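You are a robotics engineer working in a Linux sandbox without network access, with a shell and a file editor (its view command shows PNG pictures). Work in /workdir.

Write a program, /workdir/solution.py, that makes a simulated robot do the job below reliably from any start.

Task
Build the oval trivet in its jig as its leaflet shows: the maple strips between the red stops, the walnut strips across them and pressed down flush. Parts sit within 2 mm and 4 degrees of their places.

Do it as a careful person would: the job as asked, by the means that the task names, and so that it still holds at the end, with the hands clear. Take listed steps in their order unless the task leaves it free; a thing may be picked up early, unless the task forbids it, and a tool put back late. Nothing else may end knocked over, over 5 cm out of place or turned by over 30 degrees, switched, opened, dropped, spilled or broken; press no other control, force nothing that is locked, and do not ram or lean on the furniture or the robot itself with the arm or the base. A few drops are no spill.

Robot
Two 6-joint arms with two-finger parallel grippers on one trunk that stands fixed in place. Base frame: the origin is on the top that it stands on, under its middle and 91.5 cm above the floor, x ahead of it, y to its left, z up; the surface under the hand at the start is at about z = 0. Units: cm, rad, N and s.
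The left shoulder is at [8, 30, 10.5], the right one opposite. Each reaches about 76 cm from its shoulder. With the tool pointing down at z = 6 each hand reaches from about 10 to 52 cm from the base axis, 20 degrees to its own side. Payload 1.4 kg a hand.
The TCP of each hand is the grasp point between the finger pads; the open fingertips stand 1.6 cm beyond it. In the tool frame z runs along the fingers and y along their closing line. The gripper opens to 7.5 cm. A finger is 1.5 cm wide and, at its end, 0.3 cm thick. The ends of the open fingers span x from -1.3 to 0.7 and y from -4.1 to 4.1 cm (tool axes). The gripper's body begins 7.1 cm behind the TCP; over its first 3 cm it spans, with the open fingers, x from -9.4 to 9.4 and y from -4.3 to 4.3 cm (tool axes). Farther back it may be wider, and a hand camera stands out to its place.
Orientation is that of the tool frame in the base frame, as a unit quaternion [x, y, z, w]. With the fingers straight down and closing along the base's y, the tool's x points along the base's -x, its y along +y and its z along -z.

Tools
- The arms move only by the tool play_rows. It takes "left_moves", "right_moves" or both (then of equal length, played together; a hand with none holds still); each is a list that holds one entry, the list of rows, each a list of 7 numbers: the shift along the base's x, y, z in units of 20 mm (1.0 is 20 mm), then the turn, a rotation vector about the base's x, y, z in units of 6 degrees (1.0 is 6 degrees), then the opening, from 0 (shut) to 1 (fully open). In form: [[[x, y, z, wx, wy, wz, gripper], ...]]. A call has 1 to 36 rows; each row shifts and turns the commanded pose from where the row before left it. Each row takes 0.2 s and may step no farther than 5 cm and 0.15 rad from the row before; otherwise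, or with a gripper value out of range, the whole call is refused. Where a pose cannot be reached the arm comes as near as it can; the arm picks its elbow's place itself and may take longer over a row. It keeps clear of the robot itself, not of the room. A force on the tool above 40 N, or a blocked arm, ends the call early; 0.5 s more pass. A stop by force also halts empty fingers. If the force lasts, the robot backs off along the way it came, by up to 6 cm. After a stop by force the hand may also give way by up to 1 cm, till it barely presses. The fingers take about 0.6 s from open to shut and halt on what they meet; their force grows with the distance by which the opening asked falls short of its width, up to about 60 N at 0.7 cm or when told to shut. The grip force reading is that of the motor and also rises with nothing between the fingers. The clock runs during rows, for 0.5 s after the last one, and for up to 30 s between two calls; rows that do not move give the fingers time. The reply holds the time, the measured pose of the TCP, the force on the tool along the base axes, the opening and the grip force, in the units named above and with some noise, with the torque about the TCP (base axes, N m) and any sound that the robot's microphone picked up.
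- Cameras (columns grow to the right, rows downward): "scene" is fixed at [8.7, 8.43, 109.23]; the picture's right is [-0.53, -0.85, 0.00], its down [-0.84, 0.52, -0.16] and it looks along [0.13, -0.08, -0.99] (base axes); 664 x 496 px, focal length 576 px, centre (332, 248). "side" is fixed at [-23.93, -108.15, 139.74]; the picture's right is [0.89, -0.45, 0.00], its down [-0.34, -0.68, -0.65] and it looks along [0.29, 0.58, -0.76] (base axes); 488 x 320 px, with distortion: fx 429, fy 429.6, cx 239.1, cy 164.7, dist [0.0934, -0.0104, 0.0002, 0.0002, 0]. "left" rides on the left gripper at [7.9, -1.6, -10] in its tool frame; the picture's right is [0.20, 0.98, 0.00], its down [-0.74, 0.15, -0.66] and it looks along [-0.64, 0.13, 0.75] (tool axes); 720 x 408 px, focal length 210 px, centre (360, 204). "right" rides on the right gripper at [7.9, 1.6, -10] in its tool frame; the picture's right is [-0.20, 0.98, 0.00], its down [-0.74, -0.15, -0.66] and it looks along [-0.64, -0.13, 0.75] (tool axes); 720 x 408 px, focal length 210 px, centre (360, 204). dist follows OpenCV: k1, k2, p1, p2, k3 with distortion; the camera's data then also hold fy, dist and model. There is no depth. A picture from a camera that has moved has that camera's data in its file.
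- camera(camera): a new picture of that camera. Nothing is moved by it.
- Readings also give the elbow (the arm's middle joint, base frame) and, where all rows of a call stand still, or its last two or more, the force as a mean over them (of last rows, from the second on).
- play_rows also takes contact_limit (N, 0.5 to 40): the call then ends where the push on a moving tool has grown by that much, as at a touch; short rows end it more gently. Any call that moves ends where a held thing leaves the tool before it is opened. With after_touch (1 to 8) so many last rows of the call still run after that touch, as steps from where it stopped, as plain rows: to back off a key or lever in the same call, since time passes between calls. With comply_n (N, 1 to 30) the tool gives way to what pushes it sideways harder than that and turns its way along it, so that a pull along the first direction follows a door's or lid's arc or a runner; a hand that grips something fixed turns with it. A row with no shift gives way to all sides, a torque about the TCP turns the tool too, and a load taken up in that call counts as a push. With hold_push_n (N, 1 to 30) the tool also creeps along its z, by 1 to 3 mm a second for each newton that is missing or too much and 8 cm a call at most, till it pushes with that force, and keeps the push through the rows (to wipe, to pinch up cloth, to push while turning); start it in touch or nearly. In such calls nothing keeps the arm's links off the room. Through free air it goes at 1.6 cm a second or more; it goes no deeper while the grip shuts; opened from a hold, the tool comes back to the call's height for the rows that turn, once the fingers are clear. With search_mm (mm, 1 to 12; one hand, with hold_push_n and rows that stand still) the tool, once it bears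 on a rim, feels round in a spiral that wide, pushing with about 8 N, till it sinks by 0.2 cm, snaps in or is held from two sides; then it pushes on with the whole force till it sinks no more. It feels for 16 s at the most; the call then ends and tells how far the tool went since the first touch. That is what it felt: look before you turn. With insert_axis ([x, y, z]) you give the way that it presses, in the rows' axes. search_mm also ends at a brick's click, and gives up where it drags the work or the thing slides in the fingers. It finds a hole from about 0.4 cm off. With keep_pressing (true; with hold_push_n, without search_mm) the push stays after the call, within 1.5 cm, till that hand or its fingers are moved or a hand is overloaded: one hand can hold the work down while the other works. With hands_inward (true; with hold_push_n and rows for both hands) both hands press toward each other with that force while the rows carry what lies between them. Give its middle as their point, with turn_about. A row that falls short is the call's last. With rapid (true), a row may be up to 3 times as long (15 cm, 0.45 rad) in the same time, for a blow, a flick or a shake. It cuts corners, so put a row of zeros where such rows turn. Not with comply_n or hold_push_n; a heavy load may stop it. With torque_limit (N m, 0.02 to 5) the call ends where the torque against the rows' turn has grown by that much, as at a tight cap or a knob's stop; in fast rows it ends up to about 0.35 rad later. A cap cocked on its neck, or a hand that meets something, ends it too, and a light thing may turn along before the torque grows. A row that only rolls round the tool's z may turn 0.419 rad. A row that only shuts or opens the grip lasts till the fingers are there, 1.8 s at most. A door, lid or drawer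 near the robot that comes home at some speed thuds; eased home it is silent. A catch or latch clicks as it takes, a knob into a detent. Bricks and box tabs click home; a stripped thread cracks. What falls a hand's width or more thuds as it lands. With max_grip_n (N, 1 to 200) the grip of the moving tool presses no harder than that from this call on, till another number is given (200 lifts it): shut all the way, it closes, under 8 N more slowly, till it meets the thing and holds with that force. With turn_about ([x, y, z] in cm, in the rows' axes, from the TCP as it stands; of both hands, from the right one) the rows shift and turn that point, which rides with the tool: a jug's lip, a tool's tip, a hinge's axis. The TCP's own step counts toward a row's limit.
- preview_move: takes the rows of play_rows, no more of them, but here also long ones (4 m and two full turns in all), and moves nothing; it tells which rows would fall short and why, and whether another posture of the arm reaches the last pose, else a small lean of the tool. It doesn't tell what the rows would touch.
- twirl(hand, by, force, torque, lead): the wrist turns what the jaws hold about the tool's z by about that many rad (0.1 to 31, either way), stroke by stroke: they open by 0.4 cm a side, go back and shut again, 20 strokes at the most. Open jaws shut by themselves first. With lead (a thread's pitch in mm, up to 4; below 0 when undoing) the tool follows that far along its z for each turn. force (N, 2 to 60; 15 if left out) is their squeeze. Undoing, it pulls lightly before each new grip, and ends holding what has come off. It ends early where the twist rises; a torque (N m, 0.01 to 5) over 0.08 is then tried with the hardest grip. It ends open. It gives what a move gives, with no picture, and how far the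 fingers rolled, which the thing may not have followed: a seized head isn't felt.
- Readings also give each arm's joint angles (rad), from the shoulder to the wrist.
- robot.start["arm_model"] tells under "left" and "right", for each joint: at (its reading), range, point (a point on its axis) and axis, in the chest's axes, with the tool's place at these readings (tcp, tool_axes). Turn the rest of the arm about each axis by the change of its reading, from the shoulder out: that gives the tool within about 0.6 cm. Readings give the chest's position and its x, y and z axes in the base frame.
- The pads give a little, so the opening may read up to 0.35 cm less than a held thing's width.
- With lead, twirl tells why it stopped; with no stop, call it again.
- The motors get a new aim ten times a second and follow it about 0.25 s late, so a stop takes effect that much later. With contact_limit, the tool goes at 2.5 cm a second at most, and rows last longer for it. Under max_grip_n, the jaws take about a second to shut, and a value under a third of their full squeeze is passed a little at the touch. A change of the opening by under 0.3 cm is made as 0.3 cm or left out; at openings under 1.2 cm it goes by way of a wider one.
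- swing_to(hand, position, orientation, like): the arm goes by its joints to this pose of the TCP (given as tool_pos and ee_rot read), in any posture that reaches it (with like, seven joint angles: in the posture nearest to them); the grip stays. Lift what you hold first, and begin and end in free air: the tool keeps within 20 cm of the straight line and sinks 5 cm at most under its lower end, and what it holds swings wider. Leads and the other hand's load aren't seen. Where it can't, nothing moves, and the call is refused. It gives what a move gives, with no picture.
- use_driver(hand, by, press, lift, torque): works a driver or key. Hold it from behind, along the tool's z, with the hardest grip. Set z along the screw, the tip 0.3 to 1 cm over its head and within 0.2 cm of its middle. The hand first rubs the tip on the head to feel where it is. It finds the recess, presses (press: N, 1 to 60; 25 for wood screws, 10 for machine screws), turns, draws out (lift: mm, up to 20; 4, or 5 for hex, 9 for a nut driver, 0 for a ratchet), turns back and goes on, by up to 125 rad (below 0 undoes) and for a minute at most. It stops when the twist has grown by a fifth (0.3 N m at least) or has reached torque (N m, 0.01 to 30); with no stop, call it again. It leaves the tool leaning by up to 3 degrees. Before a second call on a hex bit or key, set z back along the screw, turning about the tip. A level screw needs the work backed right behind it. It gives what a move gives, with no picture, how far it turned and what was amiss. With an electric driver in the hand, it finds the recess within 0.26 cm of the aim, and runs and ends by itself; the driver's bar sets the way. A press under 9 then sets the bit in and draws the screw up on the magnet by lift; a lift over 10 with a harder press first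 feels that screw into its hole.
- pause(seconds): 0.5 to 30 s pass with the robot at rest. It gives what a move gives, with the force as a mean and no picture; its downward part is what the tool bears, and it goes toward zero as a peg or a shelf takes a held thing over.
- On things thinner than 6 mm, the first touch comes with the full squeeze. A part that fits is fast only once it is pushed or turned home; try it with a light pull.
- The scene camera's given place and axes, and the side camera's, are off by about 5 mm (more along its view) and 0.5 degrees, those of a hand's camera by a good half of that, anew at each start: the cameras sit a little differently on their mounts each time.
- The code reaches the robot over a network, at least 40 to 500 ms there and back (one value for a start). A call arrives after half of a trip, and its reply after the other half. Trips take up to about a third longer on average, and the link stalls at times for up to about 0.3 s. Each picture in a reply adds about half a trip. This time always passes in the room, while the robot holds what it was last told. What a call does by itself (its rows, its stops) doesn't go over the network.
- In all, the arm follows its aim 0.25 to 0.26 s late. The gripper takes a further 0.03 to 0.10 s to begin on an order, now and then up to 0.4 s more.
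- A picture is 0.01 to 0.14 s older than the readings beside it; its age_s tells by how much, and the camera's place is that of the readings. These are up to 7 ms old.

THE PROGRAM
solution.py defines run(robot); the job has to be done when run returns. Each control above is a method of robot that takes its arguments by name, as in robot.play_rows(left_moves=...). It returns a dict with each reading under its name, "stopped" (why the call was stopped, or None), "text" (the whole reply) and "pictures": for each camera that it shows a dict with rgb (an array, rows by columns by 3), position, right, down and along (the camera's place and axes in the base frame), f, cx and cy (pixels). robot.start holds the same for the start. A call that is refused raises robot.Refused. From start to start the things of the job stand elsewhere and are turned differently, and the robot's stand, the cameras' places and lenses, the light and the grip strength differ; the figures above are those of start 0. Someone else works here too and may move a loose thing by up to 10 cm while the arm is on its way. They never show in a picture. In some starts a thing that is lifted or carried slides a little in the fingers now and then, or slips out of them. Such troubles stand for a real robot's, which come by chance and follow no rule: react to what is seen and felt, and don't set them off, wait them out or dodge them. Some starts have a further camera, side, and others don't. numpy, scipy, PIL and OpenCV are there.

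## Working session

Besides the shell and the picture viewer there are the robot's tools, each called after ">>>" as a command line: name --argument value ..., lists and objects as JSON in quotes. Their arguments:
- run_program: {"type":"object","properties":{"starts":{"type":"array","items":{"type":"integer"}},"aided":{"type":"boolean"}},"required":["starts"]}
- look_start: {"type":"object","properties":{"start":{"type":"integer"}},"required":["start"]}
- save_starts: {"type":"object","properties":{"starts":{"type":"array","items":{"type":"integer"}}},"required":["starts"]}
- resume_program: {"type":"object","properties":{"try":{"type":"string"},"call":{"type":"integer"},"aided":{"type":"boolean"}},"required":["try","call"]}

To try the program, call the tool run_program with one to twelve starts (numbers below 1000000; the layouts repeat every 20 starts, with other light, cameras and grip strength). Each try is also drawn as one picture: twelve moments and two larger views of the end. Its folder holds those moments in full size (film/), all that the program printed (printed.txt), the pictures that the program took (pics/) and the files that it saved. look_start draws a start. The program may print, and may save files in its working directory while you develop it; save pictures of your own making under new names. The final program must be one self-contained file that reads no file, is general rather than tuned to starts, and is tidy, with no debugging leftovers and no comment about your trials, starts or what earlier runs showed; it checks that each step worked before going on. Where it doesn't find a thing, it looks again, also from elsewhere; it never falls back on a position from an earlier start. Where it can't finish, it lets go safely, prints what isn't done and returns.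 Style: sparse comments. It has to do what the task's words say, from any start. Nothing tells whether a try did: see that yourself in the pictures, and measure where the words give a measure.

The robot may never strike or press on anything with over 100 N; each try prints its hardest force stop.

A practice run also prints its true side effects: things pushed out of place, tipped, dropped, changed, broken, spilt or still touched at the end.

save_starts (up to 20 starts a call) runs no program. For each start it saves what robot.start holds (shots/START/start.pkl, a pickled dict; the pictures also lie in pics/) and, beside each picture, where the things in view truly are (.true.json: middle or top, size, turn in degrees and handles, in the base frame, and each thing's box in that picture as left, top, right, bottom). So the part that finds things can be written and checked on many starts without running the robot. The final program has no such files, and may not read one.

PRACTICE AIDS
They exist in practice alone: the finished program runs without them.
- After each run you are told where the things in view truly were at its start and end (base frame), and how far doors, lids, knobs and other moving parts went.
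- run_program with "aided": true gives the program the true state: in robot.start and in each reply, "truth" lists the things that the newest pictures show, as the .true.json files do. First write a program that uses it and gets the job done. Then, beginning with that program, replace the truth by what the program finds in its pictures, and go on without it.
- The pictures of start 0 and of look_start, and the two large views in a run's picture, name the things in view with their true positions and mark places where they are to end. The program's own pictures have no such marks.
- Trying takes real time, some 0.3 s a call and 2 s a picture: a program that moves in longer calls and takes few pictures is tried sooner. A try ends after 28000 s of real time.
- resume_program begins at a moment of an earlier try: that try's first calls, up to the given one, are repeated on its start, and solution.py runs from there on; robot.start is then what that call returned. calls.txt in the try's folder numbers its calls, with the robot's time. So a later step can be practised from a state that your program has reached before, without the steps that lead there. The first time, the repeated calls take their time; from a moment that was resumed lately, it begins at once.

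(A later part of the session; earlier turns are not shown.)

View /workdir/view/scenes0.png

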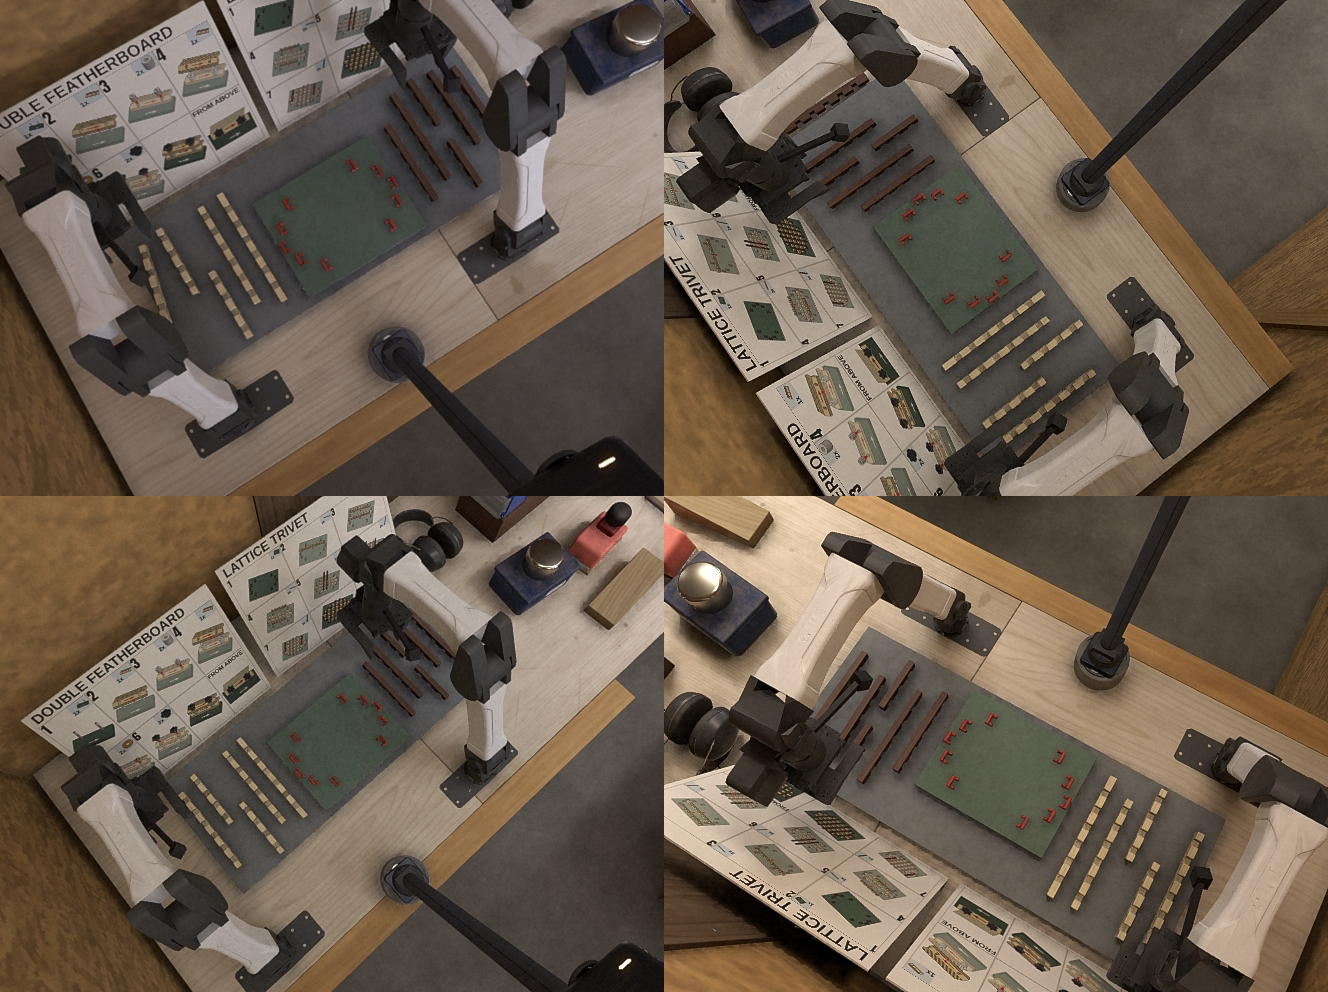

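```bash
cd /workdir; cat > view/dev.py <<'E'
import json,numpy as np,glob
base={('short','maple'):[(-3.7,26),(8.5,30.4)],('medium','maple'):[(4.5,21.6),(3.5,34.8)],('long','maple'):[(3.5,17.2)],
('short','walnut'):[(-4,-26),(10.5,-26)],('medium','walnut'):[(1.5,-17.2),(6.5,-30.4)],('long','walnut'):[(5,-21.6),(3.5,-34.8)]}
for s in range(20):
    T={}
    for f in glob.glob(f'shots/{s}/pics/*.true.json'):
        for x in json.load(open(f))['things']:
            T[(x['name'],tuple(x['centre']))]=x
    jig=[x for x in T.values() if x['name']=='trivet jig'][0]
    print('start',s,'jig',jig['centre'],jig['yaw'],'n',sum('strip' in x['name'] for x in T.values()), [ (x['name'],x['centre'],x['yaw']) for x in T.values() if 'leaflet' in x['name'] or 'board' in x['name']])
    for x in T.values():
        if 'strip' in x['name']:
            w=x['name'].split()
            rel=np.array(x['centre'][:2])-jig['centre'][:2]
            d=min(np.linalg.norm(rel-b) for b in base[(w[0],w[2])])
            if d>0.05 or x['yaw']!=0: print('     ',x['name'],x['centre'],x['size'],x['yaw'],x['tilt'],'rel',rel.round(1))
    print('      others',[ (x['name'],x['centre']) for x in T.values() if not any(k in x['name'] for k in ('strip','leaflet','jig','kit'))])
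E
python3 view/dev.py
```

```text
start 0 jig [27.5, -5.0, 2.2] -90.0 n 11 [('trivet leaflet', [58.1, -25.0, 13.3], -90.0), ('featherboard leaflet', [58.1, 19.0, 13.3], -90.0), ('grey kit board', [31.0, -5.0, 0.6], -90.0)]
      medium notched maple strip [31.7, 31.7, 2.1] [21.2, 1.2, 1.8] 168.0 0 rel [ 4.2 36.7]
      others [('ear defenders', [53.0, -56.6, 4.1])]
start 1 jig [27.5, -5.0, 2.2] -90.0 n 11 [('trivet leaflet', [58.1, -25.0, 13.3], -90.0), ('featherboard leaflet', [58.1, 19.0, 13.3], -90.0), ('grey kit board', [31.0, -5.0, 0.6], -90.0)]
      long notched walnut strip [31.1, -45.0, 0.6] [20.0, 1.2, 1.8] 178.0 90 rel [  3.6 -40. ]
      others [('ear defenders', [53.0, -56.6, 4.1])]
start 2 jig [32.5, -10.0, 2.2] -90.0 n 11 [('trivet leaflet', [63.3, -30.9, 13.3], -92.0), ('grey kit board', [36.0, -10.0, 0.6], -90.0), ('featherboard leaflet', [63.1, 14.0, 13.3], -90.0)]
      others [('ear defenders', [58.0, -61.6, 4.1])]
start 3 jig [27.5, -5.0, 2.2] -90.0 n 11 [('trivet leaflet', [58.2, -25.3, 13.3], -91.0), ('featherboard leaflet', [58.1, 19.0, 13.3], -90.0), ('grey kit board', [31.0, -5.0, 0.6], -90.0)]
      medium notched walnut strip [32.0, -34.0, 2.1] [17.2, 1.2, 1.8] -179.0 0 rel [  4.5 -29. ]
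      others [('ear defenders', [53.0, -56.6, 4.1])]
start 4 jig [27.5, -10.0, 2.2] -90.0 n 11 [('trivet leaflet', [58.1, -30.0, 13.3], -90.0), ('featherboard leaflet', [58.1, 14.0, 13.3], -90.0), ('grey kit board', [31.0, -10.0, 0.6], -90.0)]
      others [('ear defenders', [53.0, -61.6, 4.1])]
start 5 jig [32.5, 5.0, 2.2] -90.0 n 11 [('featherboard leaflet', [63.1, 29.0, 13.3], -90.0), ('trivet leaflet', [63.1, -15.0, 13.3], -90.0), ('grey kit board', [36.0, 5.0, 0.6], -90.0)]
      medium notched maple strip [33.0, 41.2, 2.1] [21.2, 1.2, 1.8] 7.0 0 rel [ 0.5 36.2]
      long notched walnut strip [35.7, -16.0, 2.1] [20.0, 1.2, 1.8] 176.0 0 rel [  3.2 -21. ]
      others [('ear defenders', [58.0, -46.6, 4.1])]
start 6 jig [32.5, 0.0, 2.2] -90.0 n 11 [('featherboard leaflet', [63.1, 24.0, 13.3], -90.0), ('trivet leaflet', [63.1, -20.0, 13.3], -90.0), ('grey kit board', [36.0, 0.0, 0.6], -90.0)]
      long notched walnut strip [34.8, -37.2, 2.1] [20.0, 1.2, 1.8] -171.0 0 rel [  2.3 -37.2]
      others [('ear defenders', [58.0, -51.6, 4.1])]
start 7 jig [27.5, -5.0, 2.2] -90.0 n 11 [('trivet leaflet', [58.4, -25.4, 13.3], -90.0), ('featherboard leaflet', [58.1, 19.0, 13.3], -90.0), ('grey kit board', [31.0, -5.0, 0.6], -90.0)]
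      medium notched maple strip [32.3, 31.1, 2.1] [21.2, 1.2, 1.8] 12.0 0 rel [ 4.8 36.1]
      others [('ear defenders', [53.0, -56.6, 4.1])]
start 8 jig [27.5, -5.0, 2.2] -90.0 n 11 [('trivet leaflet', [58.1, -25.0, 13.3], -90.0), ('featherboard leaflet', [58.1, 19.0, 13.3], -90.0), ('grey kit board', [31.0, -5.0, 0.6], -90.0)]
      long notched walnut strip [29.6, -42.0, 2.1] [20.0, 1.2, 1.8] -167.0 0 rel [  2.1 -37. ]
      others [('ear defenders', [53.0, -56.6, 4.1])]
start 9 jig [27.5, -5.0, 2.2] -90.0 n 11 [('trivet leaflet', [58.1, -26.8, 13.3], -89.0), ('featherboard leaflet', [58.1, 19.0, 13.3], -90.0), ('grey kit board', [31.0, -5.0, 0.6], -90.0)]
      medium notched maple strip [33.1, 16.7, 2.1] [21.2, 1.2, 1.8] -9.0 0 rel [ 5.6 21.7]
      others [('ear defenders', [53.0, -56.6, 4.1])]
start 10 jig [27.5, -10.0, 2.2] -90.0 n 11 [('trivet leaflet', [57.8, -31.7, 13.3], -90.0), ('featherboard leaflet', [58.1, 14.0, 13.3], -90.0), ('grey kit board', [31.0, -10.0, 0.6], -90.0)]
      others [('ear defenders', [53.0, -61.6, 4.1])]
start 11 jig [27.5, -5.0, 2.2] -90.0 n 11 [('trivet leaflet', [58.4, -27.0, 13.3], -91.0), ('featherboard leaflet', [58.1, 19.0, 13.3], -90.0), ('grey kit board', [31.0, -5.0, 0.6], -90.0)]
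      long notched walnut strip [31.5, -44.4, 1.9] [20.0, 1.2, 1.8] -29.0 15 rel [  4.  -39.4]
      others [('ear defenders', [53.0, -56.6, 4.1])]
start 12 jig [32.5, 0.0, 2.2] -90.0 n 11 [('featherboard leaflet', [63.1, 24.0, 13.3], -90.0), ('trivet leaflet', [63.0, -20.9, 13.3], -90.0), ('grey kit board', [36.0, 0.0, 0.6], -90.0)]
      long notched walnut strip [34.4, -39.9, 0.6] [20.0, 1.2, 1.8] 178.0 90 rel [  1.9 -39.9]
      others [('ear defenders', [58.0, -51.6, 4.1])]
start 13 jig [32.5, 0.0, 2.2] -90.0 n 11 [('featherboard leaflet', [63.1, 24.0, 13.3], -90.0), ('trivet leaflet', [63.4, -20.2, 13.3], -92.0), ('grey kit board', [36.0, 0.0, 0.6], -90.0)]
      short notched maple strip [27.4, 25.5, 2.1] [14.2, 1.2, 1.8] 0.0 0 rel [-5.1 25.5]
      others [('ear defenders', [58.0, -51.6, 4.1])]
start 14 jig [32.5, -5.0, 2.2] -90.0 n 11 [('trivet leaflet', [63.1, -25.0, 13.3], -90.0), ('featherboard leaflet', [63.1, 19.0, 13.3], -90.0), ('grey kit board', [36.0, -5.0, 0.6], -90.0)]
      others [('ear defenders', [58.0, -56.6, 4.1])]
start 15 jig [27.5, -5.0, 2.2] -90.0 n 11 [('trivet leaflet', [58.1, -25.0, 13.3], -90.0), ('featherboard leaflet', [58.1, 19.0, 13.3], -90.0), ('grey kit board', [31.0, -5.0, 0.6], -90.0)]
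      others [('ear defenders', [53.0, -56.6, 4.1])]
start 16 jig [32.5, -5.0, 2.2] -90.0 n 11 [('trivet leaflet', [63.1, -25.0, 13.3], -90.0), ('featherboard leaflet', [63.1, 19.0, 13.3], -90.0), ('grey kit board', [36.0, -5.0, 0.6], -90.0)]
      others [('ear defenders', [58.0, -56.6, 4.1])]
start 17 jig [27.5, -5.0, 2.2] -90.0 n 11 [('trivet leaflet', [58.1, -25.0, 13.3], -90.0), ('featherboard leaflet', [58.1, 19.0, 13.3], -90.0), ('grey kit board', [31.0, -5.0, 0.6], -90.0)]
      others [('ear defenders', [53.0, -56.6, 4.1])]
start 18 jig [27.5, -5.0, 2.2] -90.0 n 11 [('trivet leaflet', [58.1, -25.0, 13.3], -90.0), ('featherboard leaflet', [58.1, 19.0, 13.3], -90.0), ('grey kit board', [31.0, -5.0, 0.6], -90.0)]
      others [('ear defenders', [53.0, -56.6, 4.1])]
start 19 jig [27.5, -5.0, 2.2] -90.0 n 11 [('trivet leaflet', [58.1, -25.0, 13.3], -90.0), ('featherboard leaflet', [58.1, 19.0, 13.3], -90.0), ('grey kit board', [31.0, -5.0, 0.6], -90.0)]
      others [('ear defenders', [53.0, -56.6, 4.1])]
```

View /workdir/view/scenes4.png

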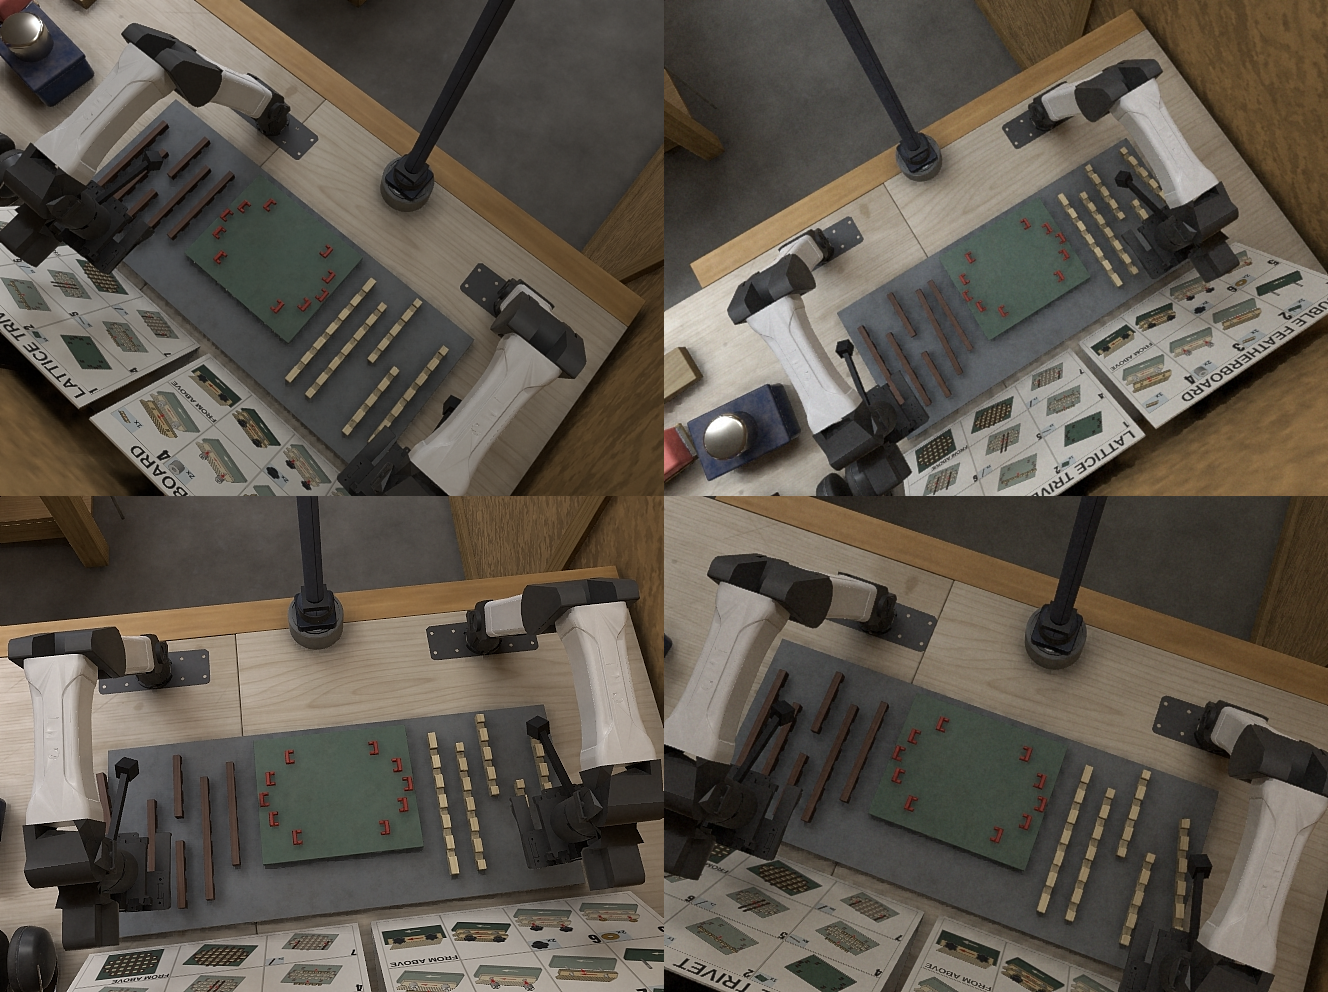

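>>> look_start --start 11

```text
t: 0.0
left_tool_pos: [39.95, 29.7, 11.68]
left_ee_rot: [-0.002, 1.0, -0.003, 0.004]
left_ft_force: [-2.2, -0.2, 0.8]
left_ft_torque: [-0.01, -0.01, 0.02]
left_grip_width: 7.49
left_grasp_force: 0.0
left_joint angles: [0.005, 0.429, 0.0, 1.332, 1.374, 1.566, 0.007]
left_elbow: [19.01, 29.9, 34.51]
right_tool_pos: [39.89, -29.79, 13.09]
right_ee_rot: [0.002, 1.0, 0.002, 0.003]
right_ft_force: [-0.2, 0.3, -0.2]
right_ft_torque: [-0.02, 0.01, -0.02]
right_grip_width: 7.49
right_grasp_force: 0.1
right_joint angles: [0.003, 0.433, 0.0, 1.271, 1.431, 1.567, 0.007]
right_elbow: [19.11, -30.02, 34.49]
chest position: [0.0, -0.02, 10.5]
chest axes: [[1.0, 0.0, 0.0], [0.0, 1.0, 0.0], [0.0, 0.0, 1.0]]
pictures: runs/002_start11/pics/000_scene.png, runs/002_start11/pics/000_right.png, runs/002_start11/pics/000_left.png, runs/002_start11/pics/000_side.png
```

View /workdir/runs/002_start11/pics/000_scene.png

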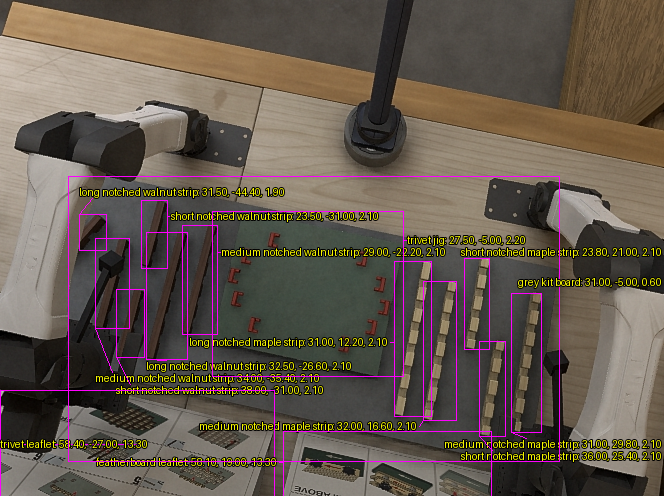

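```bash
cd /workdir; python3 -c "
import cv2,numpy as np
ims=[cv2.imread(f'/workdir/shots/{s}/pics/000_right.png') for s in (1,11,12,4)]
cv2.imwrite(f'/workdir/view/r.png',np.vstack([np.hstack(ims[:2]),np.hstack(ims[2:])]))
"
```

```text
(no output)
```

View /workdir/view/r.png

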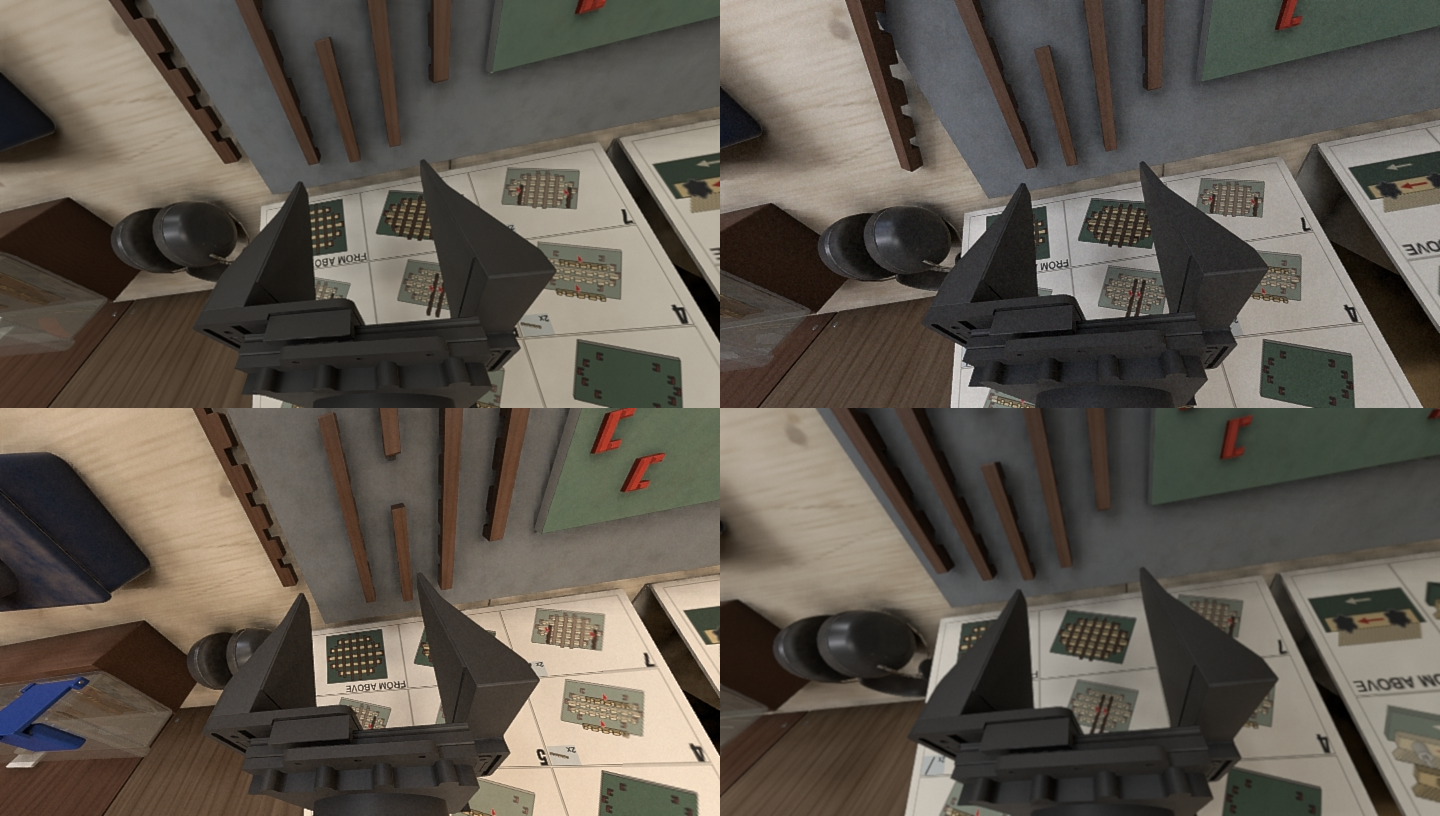

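```bash
cd /workdir; cat > solution.py <<'E'
import numpy as np, time
from scipy.spatial.transform import Rotation as Rot

def run(robot):
    st = robot.start
    print(list(st.keys()))
    def show(r, h='right'):
        print(r['t'], r[h+'_tool_pos'], r[h+'_ee_rot'], r[h+'_ft_force'], r[h+'_grip_width'], r['stopped'], list(r['pictures'].keys()))
    def mv(h, d, w=(0,0,0), g=1.0, n=None, **kw):
        d=np.array(d,float); w=np.array(w,float)
        n = n or int(max(1,np.ceil(np.linalg.norm(d)/2.5),np.ceil(np.linalg.norm(w)/6)))
        rows=[[*(d/n/2),*(w/n/6),g]]*n
        r=robot.play_rows(**{h+'_moves':[[list(map(float,x)) for x in rows]]},**kw)
        show(r,h); return r
    r=mv('right',(0,0,0)); print(r['text']); print(list(r.keys()))
    r=mv('right',(-2,5,10))
    r=robot.camera(camera='right'); print(r['text']); print(list(r.keys()))
    r=mv('right',(0,0,0),(0,-35,0))
    r=robot.camera(camera='right')
    r=mv('right',(6,0,4))
    r=robot.camera(camera='right')
    r=mv('right',(3,0,4))
    r=robot.camera(camera='right')
    r=mv('right',(0,-10,0))
    r=robot.camera(camera='right')
    r=mv('right',(0,18,0))
    r=robot.camera(camera='right')
    r=mv('right',(-17,0,-8),(0,35,0))
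    r=robot.camera(camera='right')
    r=mv('right',(0,12,-5))
    r=robot.camera(camera='right')
    r=mv('right',(0,0,-8))
    r=robot.camera(camera='right')
    r=robot.camera(camera='scene')
    for k in range(6): mv('right',(0.1,0,0))
    for k in range(6): mv('right',(-0.1,0,0))
    for k in range(6): mv('right',(0,0.1,0))
    for k in range(6): mv('right',(0,-0.1,0))
    for k in range(6): mv('right',(0,0,0.1))
    for k in range(6): mv('right',(0,0,-0.1))
    r=robot.camera(camera='right')
E
```

```text
(no output)
```

>>> run_program --starts '[0]' --aided true

```text
start 0: the program ran to its end; ended at 55 s after 57 calls; force stops 0; side effects: trivet jig is still touched; picture: runs/003_start0/film.png
truly, at the start (base frame, cm): short notched maple strip middle [23.8, 21.0, 2.1], turned 0.0 degrees; medium notched maple strip middle [31.7, 31.7, 2.1], turned 168.0 degrees; long notched maple strip middle [31.0, 12.2, 2.1], turned 0.0 degrees; medium notched maple strip middle [32.0, 16.6, 2.1], turned 0.0 degrees; short notched maple strip middle [36.0, 25.4, 2.1], turned 0.0 degrees; short notched walnut strip middle [23.5, -31.0, 2.1], turned 0.0 degrees; medium notched walnut strip middle [29.0, -22.2, 2.1], turned 0.0 degrees; long notched walnut strip middle [31.0, -39.8, 2.1], turned 0.0 degrees; long notched walnut strip middle [32.5, -26.6, 2.1], turned 0.0 degrees; medium notched walnut strip middle [34.0, -35.4, 2.1], turned 0.0 degrees; short notched walnut strip middle [38.0, -31.0, 2.1], turned 0.0 degrees; trivet leaflet middle [58.1, -25.0, 13.3], turned -90.0 degrees; featherboard leaflet middle [58.1, 19.0, 13.3], turned -90.0 degrees; grey kit board middle [31.0, -5.0, 0.6], turned -90.0 degrees; trivet jig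 middle [27.5, -5.0, 2.2], turned -90.0 degrees; ear defenders middle [53.0, -56.6, 4.1], turned -90.0 degrees
truly, at the end (base frame, cm): short notched maple strip middle [23.8, 21.0, 2.1], turned 0.0 degrees; medium notched maple strip middle [31.7, 31.7, 2.1], turned 168.0 degrees; long notched maple strip middle [31.0, 12.2, 2.1], turned 0.0 degrees; medium notched maple strip middle [32.0, 16.6, 2.1], turned 0.0 degrees; short notched maple strip middle [36.0, 25.4, 2.1], turned 0.0 degrees; short notched walnut strip middle [23.5, -31.0, 2.1], turned 0.0 degrees; medium notched walnut strip middle [29.0, -22.2, 2.1], turned 0.0 degrees; long notched walnut strip middle [31.0, -39.8, 2.1], turned 0.0 degrees; long notched walnut strip middle [32.5, -26.6, 2.1], turned 0.0 degrees; medium notched walnut strip middle [34.0, -35.4, 2.1], turned 0.0 degrees; short notched walnut strip middle [38.0, -31.0, 2.1], turned 0.0 degrees; grey kit board middle [31.0, -5.0, 0.6], turned -90.0 degrees; trivet jig middle [27.5, -5.0, 2.2], turned -90.0 degrees; featherboard leaflet middle [58.1, 19.0, 13.3], turned -90.0 degrees; trivet leaflet middle [58.1, -25.0, 13.3], turned -90.0 degrees
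truly, parts that move: fixings box latch turns from 0 (shut) to 100 (open) degrees: 0 at the start, 0 to 0 on the way, 0 at the end
.04] [-0.001, 1.0, 0.014, -0.008] [3.7, -4.8, 23.4] 7.47 None []
27.7 [31.11, -8.17, 4.0] [-0.001, 1.0, 0.014, -0.008] [2.6, -4.7, 24.2] 7.47 None []
28.6 [31.07, -8.17, 4.0] [-0.001, 1.0, 0.015, -0.005] [4.4, -4.6, 23.3] 7.47 None []
29.6 [31.07, -8.17, 4.0] [-0.001, 1.0, 0.015, -0.005] [3.9, -5.0, 23.2] 7.47 None []
30.5 [31.03, -8.17, 3.99] [-0.001, 1.0, 0.015, -0.003] [4.3, -4.1, 22.6] 7.47 None []
31.5 [31.01, -8.18, 3.98] [-0.001, 1.0, 0.015, -0.003] [4.6, -3.8, 23.4] 7.47 None []
32.4 [31.01, -8.14, 3.99] [-0.001, 1.0, 0.014, -0.002] [4.2, -6.0, 24.2] 7.45 None []
33.4 [31.04, -8.11, 3.99] [-0.001, 1.0, 0.013, -0.001] [3.2, -4.9, 24.6] 7.45 None []
34.3 [31.06, -8.07, 4.03] [-0.001, 1.0, 0.01, 0.001] [2.8, -5.9, 25.4] 7.45 None []
35.3 [31.06, -8.07, 4.03] [-0.001, 1.0, 0.01, 0.001] [2.3, -5.9, 25.7] 7.45 None []
36.2 [31.0, -8.07, 3.99] [-0.002, 1.0, 0.007, 0.0] [3.6, -6.5, 25.7] 7.45 None []
37.2 [31.01, -8.02, 4.03] [-0.002, 1.0, 0.006, 0.001] [3.0, -7.7, 25.8] 7.45 None []
38.1 [31.01, -8.02, 4.05] [-0.002, 1.0, 0.005, 0.0] [3.5, -6.4, 25.7] 7.45 None []
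39.1 [30.95, -8.11, 3.98] [-0.001, 1.0, 0.004, -0.001] [3.2, -5.6, 25.3] 7.45 None []
40.0 [30.94, -8.14, 3.98] [-0.001, 1.0, 0.005, 0.0] [3.6, -4.6, 25.2] 7.47 None []
41.0 [30.96, -8.17, 3.98] [0.0, 1.0, 0.008, -0.001] [3.5, -4.5, 24.3] 7.47 None []
41.9 [30.97, -8.18, 3.98] [0.001, 1.0, 0.011, -0.001] [2.9, -3.9, 23.8] 7.47 None []
42.9 [30.97, -8.18, 3.98] [0.001, 1.0, 0.011, -0.001] [2.7, -3.8, 24.8] 7.47 None []
43.8 [31.04, -8.15, 4.01] [0.001, 1.0, 0.011, 0.0] [3.7, -3.0, 22.3] 7.47 None []
44.8 [31.07, -8.11, 4.05] [0.002, 1.0, 0.012, 0.001] [3.2, -4.2, 22.7] 7.47 None []
45.7 [31.08, -8.1, 4.1] [0.001, 1.0, 0.013, 0.002] [2.5, -3.2, 19.4] 7.47 None []
46.7 [31.09, -8.1, 4.13] [0.001, 1.0, 0.013, 0.002] [1.5, -4.7, 17.4] 7.47 None []
47.6 [31.1, -8.09, 4.15] [0.001, 1.0, 0.013, 0.002] [0.8, -3.7, 15.2] 7.49 None []
48.6 [31.09, -8.08, 4.16] [0.001, 1.0, 0.013, 0.002] [1.2, -3.8, 13.3] 7.49 None []
49.5 [31.09, -8.08, 4.14] [0.001, 1.0, 0.013, 0.002] [1.7, -4.1, 15.2] 7.47 None []
50.5 [31.09, -8.08, 4.14] [0.001, 1.0, 0.012, 0.002] [1.9, -4.2, 17.0] 7.47 None []
51.4 [31.07, -8.1, 4.11] [0.001, 1.0, 0.012, 0.002] [3.7, -3.3, 21.6] 7.47 None []
52.4 [31.04, -8.1, 4.07] [0.001, 1.0, 0.013, 0.002] [3.2, -4.3, 23.0] 7.47 None []
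53.3 [30.99, -8.18, 3.96] [0.001, 1.0, 0.012, 0.0] [3.1, -3.4, 22.9] 7.47 None []
54.3 [30.99, -8.18, 3.96] [0.001, 1.0, 0.012, 0.0] [3.0, -4.5, 23.3] 7.47 None []
```

```bash
cd /workdir; head -60 runs/003_start0/printed.txt; ls runs/003_start0 runs/003_start0/pics; head -20 runs/003_start0/calls.txt
```

```text
['stopped', 'text', 't', 'left_tool_pos', 'left_ee_rot', 'left_ft_force', 'left_ft_torque', 'left_grip_width', 'left_grasp_force', 'left_joint angles', 'left_elbow', 'right_tool_pos', 'right_ee_rot', 'right_ft_force', 'right_ft_torque', 'right_grip_width', 'right_grasp_force', 'right_joint angles', 'right_elbow', 'chest position', 'chest axes', 'truth', 'pictures', 'arm_model']
0.9 [40.0, -29.73, 13.06] [0.002, 1.0, 0.002, 0.005] [0.5, 0.7, -0.6] 7.5 None []
t: 0.9
left_tool_pos: [39.92, 29.71, 12.95]
left_ee_rot: [-0.002, 1.0, -0.002, 0.003]
left_ft_force: [-0.1, -0.3, -0.3]
left_mean force: [-0.04, -0.27, 0.04]
left_ft_torque: [0.01, 0.01, -0.03]
left_grip_width: 7.5
left_grasp_force: 0.1
left_joint angles: [0.005, 0.433, 0.0, 1.276, 1.426, 1.566, 0.009]
left_elbow: [19.1, 29.88, 34.5]
right_tool_pos: [40.0, -29.73, 13.06]
right_ee_rot: [0.002, 1.0, 0.002, 0.005]
right_ft_force: [0.5, 0.7, -0.6]
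right_mean force: [0.55, 0.15, 0.02]
right_ft_torque: [0.02, 0.01, -0.03]
right_grip_width: 7.5
right_grasp_force: 0.0
right_joint angles: [0.005, 0.433, 0.0, 1.272, 1.428, 1.567, 0.009]
right_elbow: [19.12, -29.9, 34.5]
right joints allow a turn about the tool's z of: [2.094, -2.094]
chest position: [0.01, -0.01, 10.51]
chest axes: [[1.0, 0.0, 0.0], [0.0, 1.0, 0.0], [0.0, 0.0, 1.0]]
['stopped', 'text', 't', 'left_tool_pos', 'left_ee_rot', 'left_ft_force', 'left_mean force', 'left_ft_torque', 'left_grip_width', 'left_grasp_force', 'left_joint angles', 'left_elbow', 'right_tool_pos', 'right_ee_rot', 'right_ft_force', 'right_mean force', 'right_ft_torque', 'right_grip_width', 'right_grasp_force', 'right_joint angles', 'right_elbow', "right joints allow a turn about the tool's z of", 'chest position', 'chest axes', 'truth', 'pictures']
2.0 [40.3, -28.15, 15.66] [0.0, 1.0, 0.003, 0.023] [1.5, -0.4, -1.0] 7.5 None []
taken
['stopped', 'text', 'taken', 'truth', 'pictures']
4.4 [39.22, -28.16, 15.75] [0.0, 0.952, 0.005, 0.305] [1.2, -1.8, 0.4] 7.5 None []
6.1 [45.34, -28.01, 19.73] [0.001, 0.951, 0.004, 0.31] [-1.3, -0.4, -1.2] 7.5 None []
7.6 [48.35, -28.2, 23.73] [0.002, 0.951, 0.002, 0.311] [-2.5, -0.4, -1.4] 7.5 None []
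9.6 [48.36, -38.45, 23.98] [0.001, 0.951, 0.001, 0.31] [-1.7, 0.0, -1.2] 7.5 None []
12.3 [48.3, -20.21, 23.99] [-0.001, 0.95, 0.005, 0.311] [-0.9, -0.9, 0.0] 7.5 None []
15.0 [31.46, -20.52, 15.75] [-0.001, 1.0, 0.001, 0.01] [1.8, -0.4, 0.0] 7.5 None []
17.4 [31.0, -8.37, 10.89] [-0.002, 1.0, 0.004, 0.007] [-1.7, -1.3, -0.7] 7.5 None []
19.3 [31.04, -8.17, 3.98] [0.0, 1.0, 0.015, 0.004] [3.0, -3.9, 25.1] 7.47 None []
21.0 [31.08, -8.15, 4.01] [0.0, 1.0, 0.015, 0.003] [1.3, -4.3, 24.8] 7.47 None []
22.0 [31.11, -8.14, 4.05] [0.0, 1.0, 0.014, 0.003] [2.2, -5.2, 23.8] 7.47 None []
22.9 [31.11, -8.17, 4.02] [-0.001, 1.0, 0.015, 0.0] [2.1, -5.5, 25.2] 7.47 None []
23.9 [31.12, -8.18, 4.01] [-0.001, 1.0, 0.015, -0.003] [1.0, -4.3, 24.9] 7.47 None []
24.8 [31.14, -8.15, 4.04] [-0.001, 1.0, 0.014, -0.003] [1.6, -3.9, 23.8] 7.47 None []
25.8 [31.16, -8.18, 4.02] [-0.001, 1.0, 0.014, -0.008] [2.4, -3.7, 25.0] 7.47 None []
26.7 [31.15, -8.15, 4.04] [-0.001, 1.0, 0.014, -0.008] [3.7, -4.8, 23.4] 7.47 None []
27.7 [31.11, -8.17, 4.0] [-0.001, 1.0, 0.014, -0.008] [2.6, -4.7, 24.2] 7.47 None []
28.6 [31.07, -8.17, 4.0] [-0.001, 1.0, 0.015, -0.005] [4.4, -4.6, 23.3] 7.47 None []
29.6 [31.07, -8.17, 4.0] [-0.001, 1.0, 0.015, -0.005] [3.9, -5.0, 23.2] 7.47 None []
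30.5 [31.03, -8.17, 3.99] [-0.001, 1.0, 0.015, -0.003] [4.3, -4.1, 22.6] 7.47 None []
31.5 [31.01, -8.18, 3.98] [-0.001, 1.0, 0.015, -0.003] [4.6, -3.8, 23.4] 7.47 None []
32.4 [31.01, -8.14, 3.99] [-0.001, 1.0, 0.014, -0.002] [4.2, -6.0, 24.2] 7.45 None []
33.4 [31.04, -8.11, 3.99] [-0.001, 1.0, 0.013, -0.001] [3.2, -4.9, 24.6] 7.45 None []
34.3 [31.06, -8.07, 4.03] [-0.001, 1.0, 0.01, 0.001] [2.8, -5.9, 25.4] 7.45 None []
35.3 [31.06, -8.07, 4.03] [-0.001, 1.0, 0.01, 0.001] [2.3, -5.9, 25.7] 7.45 None []
36.2 [31.0, -8.07, 3.99] [-0.002, 1.0, 0.007, 0.0] [3.6, -6.5, 25.7] 7.45 None []
37.2 [31.01, -8.02, 4.03] [-0.002, 1.0, 0.006, 0.001] [3.0, -7.7, 25.8] 7.45 None []
38.1 [31.01, -8.02, 4.05] [-0.002, 1.0, 0.005, 0.0] [3.5, -6.4, 25.7] 7.45 None []
39.1 [30.95, -8.11, 3.98] [-0.001, 1.0, 0.004, -0.001] [3.2, -5.6, 25.3] 7.45 None []
40.0 [30.94, -8.14, 3.98] [-0.001, 1.0, 0.005, 0.0] [3.6, -4.6, 25.2] 7.47 None []
41.0 [30.96, -8.17, 3.98] [0.0, 1.0, 0.008, -0.001] [3.5, -4.5, 24.3] 7.47 None []
41.9 [30.97, -8.18, 3.98] [0.001, 1.0, 0.011, -0.001] [2.9, -3.9, 23.8] 7.47 None []
42.9 [30.97, -8.18, 3.98] [0.001, 1.0, 0.011, -0.001] [2.7, -3.8, 24.8] 7.47 None []
runs/003_start0:
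calls.txt
film
film.png
pics
printed.txt
solution.py

runs/003_start0/pics:
000_left.json
000_left.png
000_right.json
000_right.png
000_scene.json
000_scene.png
000_side.json
000_side.png
003_right.json
003_right.png
005_right.json
005_right.png
008_right.json
008_right.png
010_right.json
010_right.png
012_right.json
012_right.png
015_right.json
015_right.png
017_right.json
017_right.png
020_right.json
020_right.png
022_right.json
022_right.png
023_scene.json
023_scene.png
066_right.json
066_right.png
1 0.9 s play_rows
2 2.0 s play_rows
3 2.3 s camera
4 4.4 s play_rows
5 4.6 s camera
6 6.1 s play_rows
7 6.3 s camera
8 7.6 s play_rows
9 7.9 s camera
10 9.6 s play_rows
11 9.8 s camera
12 12.3 s play_rows
13 12.6 s camera
14 15.0 s play_rows
15 15.3 s camera
16 17.4 s play_rows
17 17.6 s camera
18 19.3 s play_rows
19 19.6 s camera
20 19.9 s camera
```

```bash
cd /workdir; python3 -c "
import cv2,numpy as np
ims=[cv2.imread(f'runs/003_start0/pics/{s:03d}_right.png')[::-1,::-1] for s in (5,8,10,15)]
cv2.imwrite(f'/workdir/view/r.png',np.vstack([np.hstack(ims[:2]),np.hstack(ims[2:])]))
ims=[cv2.imread(f'runs/003_start0/pics/{s:03d}_right.png') for s in (3,17,20,22)]
cv2.imwrite(f'/workdir/view/r2.png',np.vstack([np.hstack(ims[:2]),np.hstack(ims[2:])]))
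"
```

```text
(no output)
```

View /workdir/view/r.png

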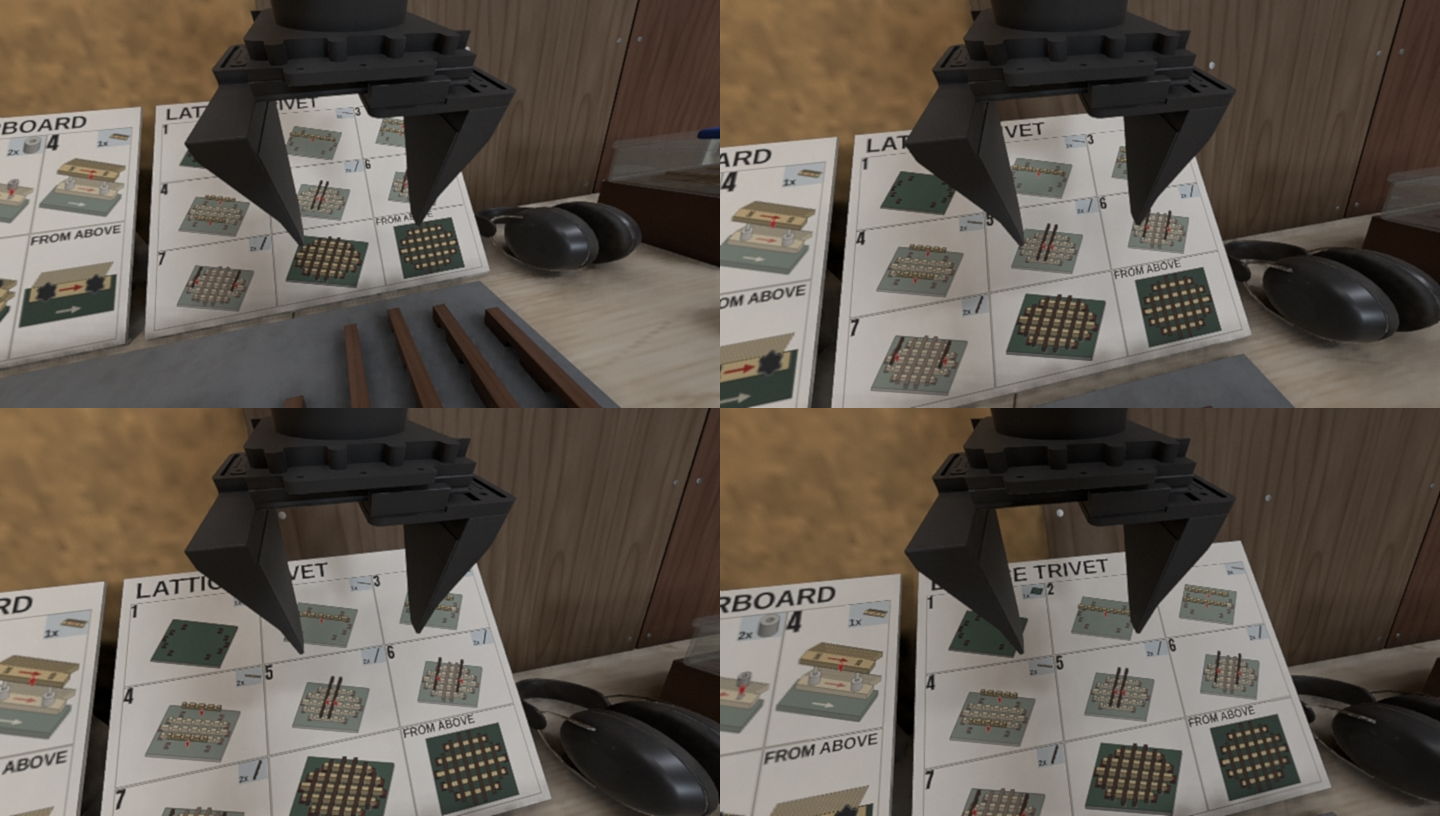

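View /workdir/view/r2.png

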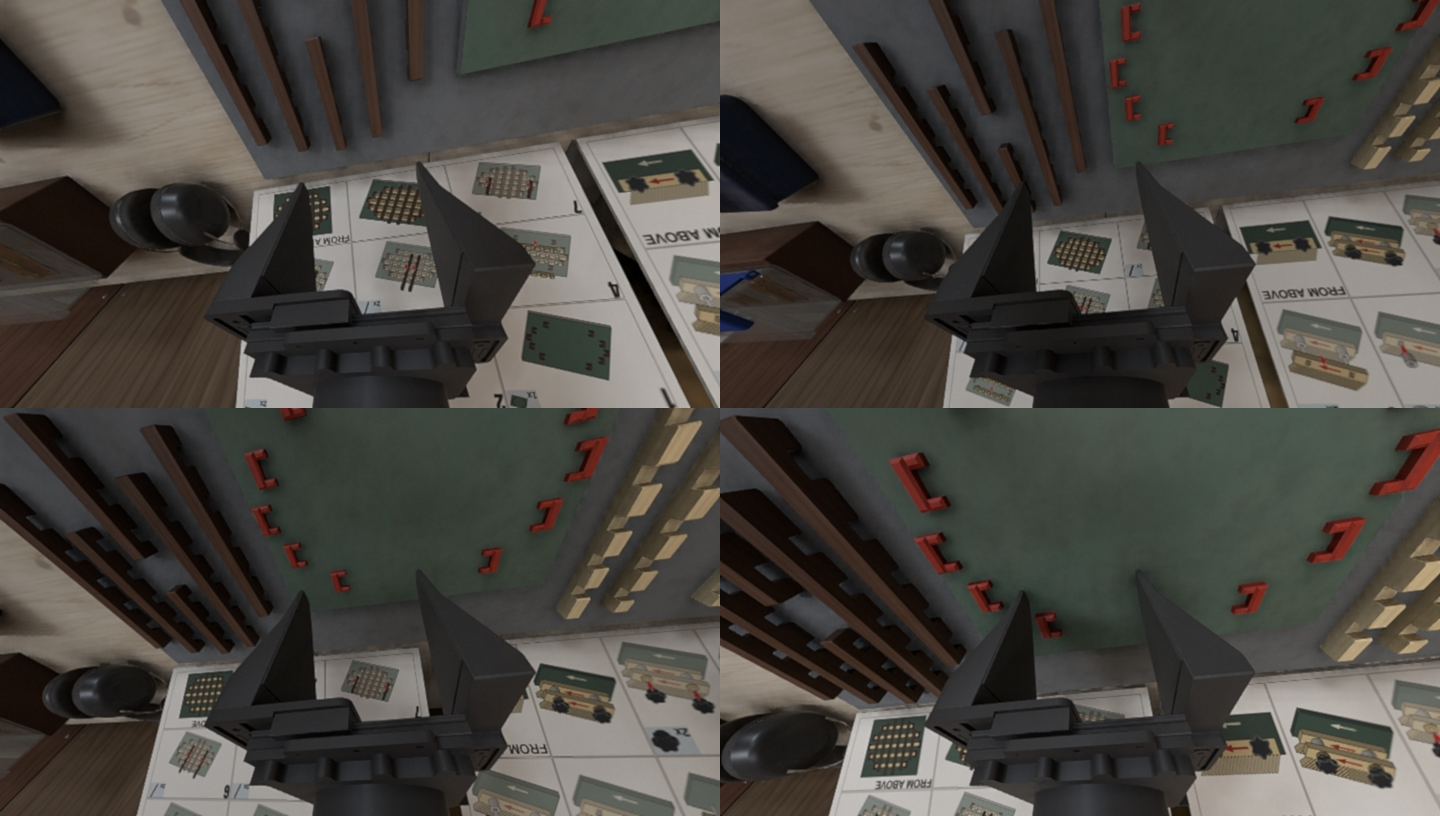

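```bash
cd /workdir; python3 -c "
import cv2,numpy as np
im=cv2.imread(f'runs/003_start0/pics/015_right.png')[::-1,::-1]
a=cv2.resize(im[150:408,190:620],None,fx=3.3,fy=3.3,interpolation=cv2.INTER_CUBIC)
cv2.imwrite('view/r.png',a)
im=cv2.imread(f'runs/003_start0/pics/022_right.png')
g=lambda x: np.clip((x/255.)**0.7*300,0,255).astype(np.uint8)
a=cv2.resize(im[30:240,150:360],None,fx=3.5,fy=3.5,interpolation=cv2.INTER_CUBIC)
b=cv2.resize(im[10:220,510:720],None,fx=3.5,fy=3.5,interpolation=cv2.INTER_CUBIC)
cv2.imwrite('view/r2.png',g(np.hstack([a,b])))
"
```

```text
(no output)
```

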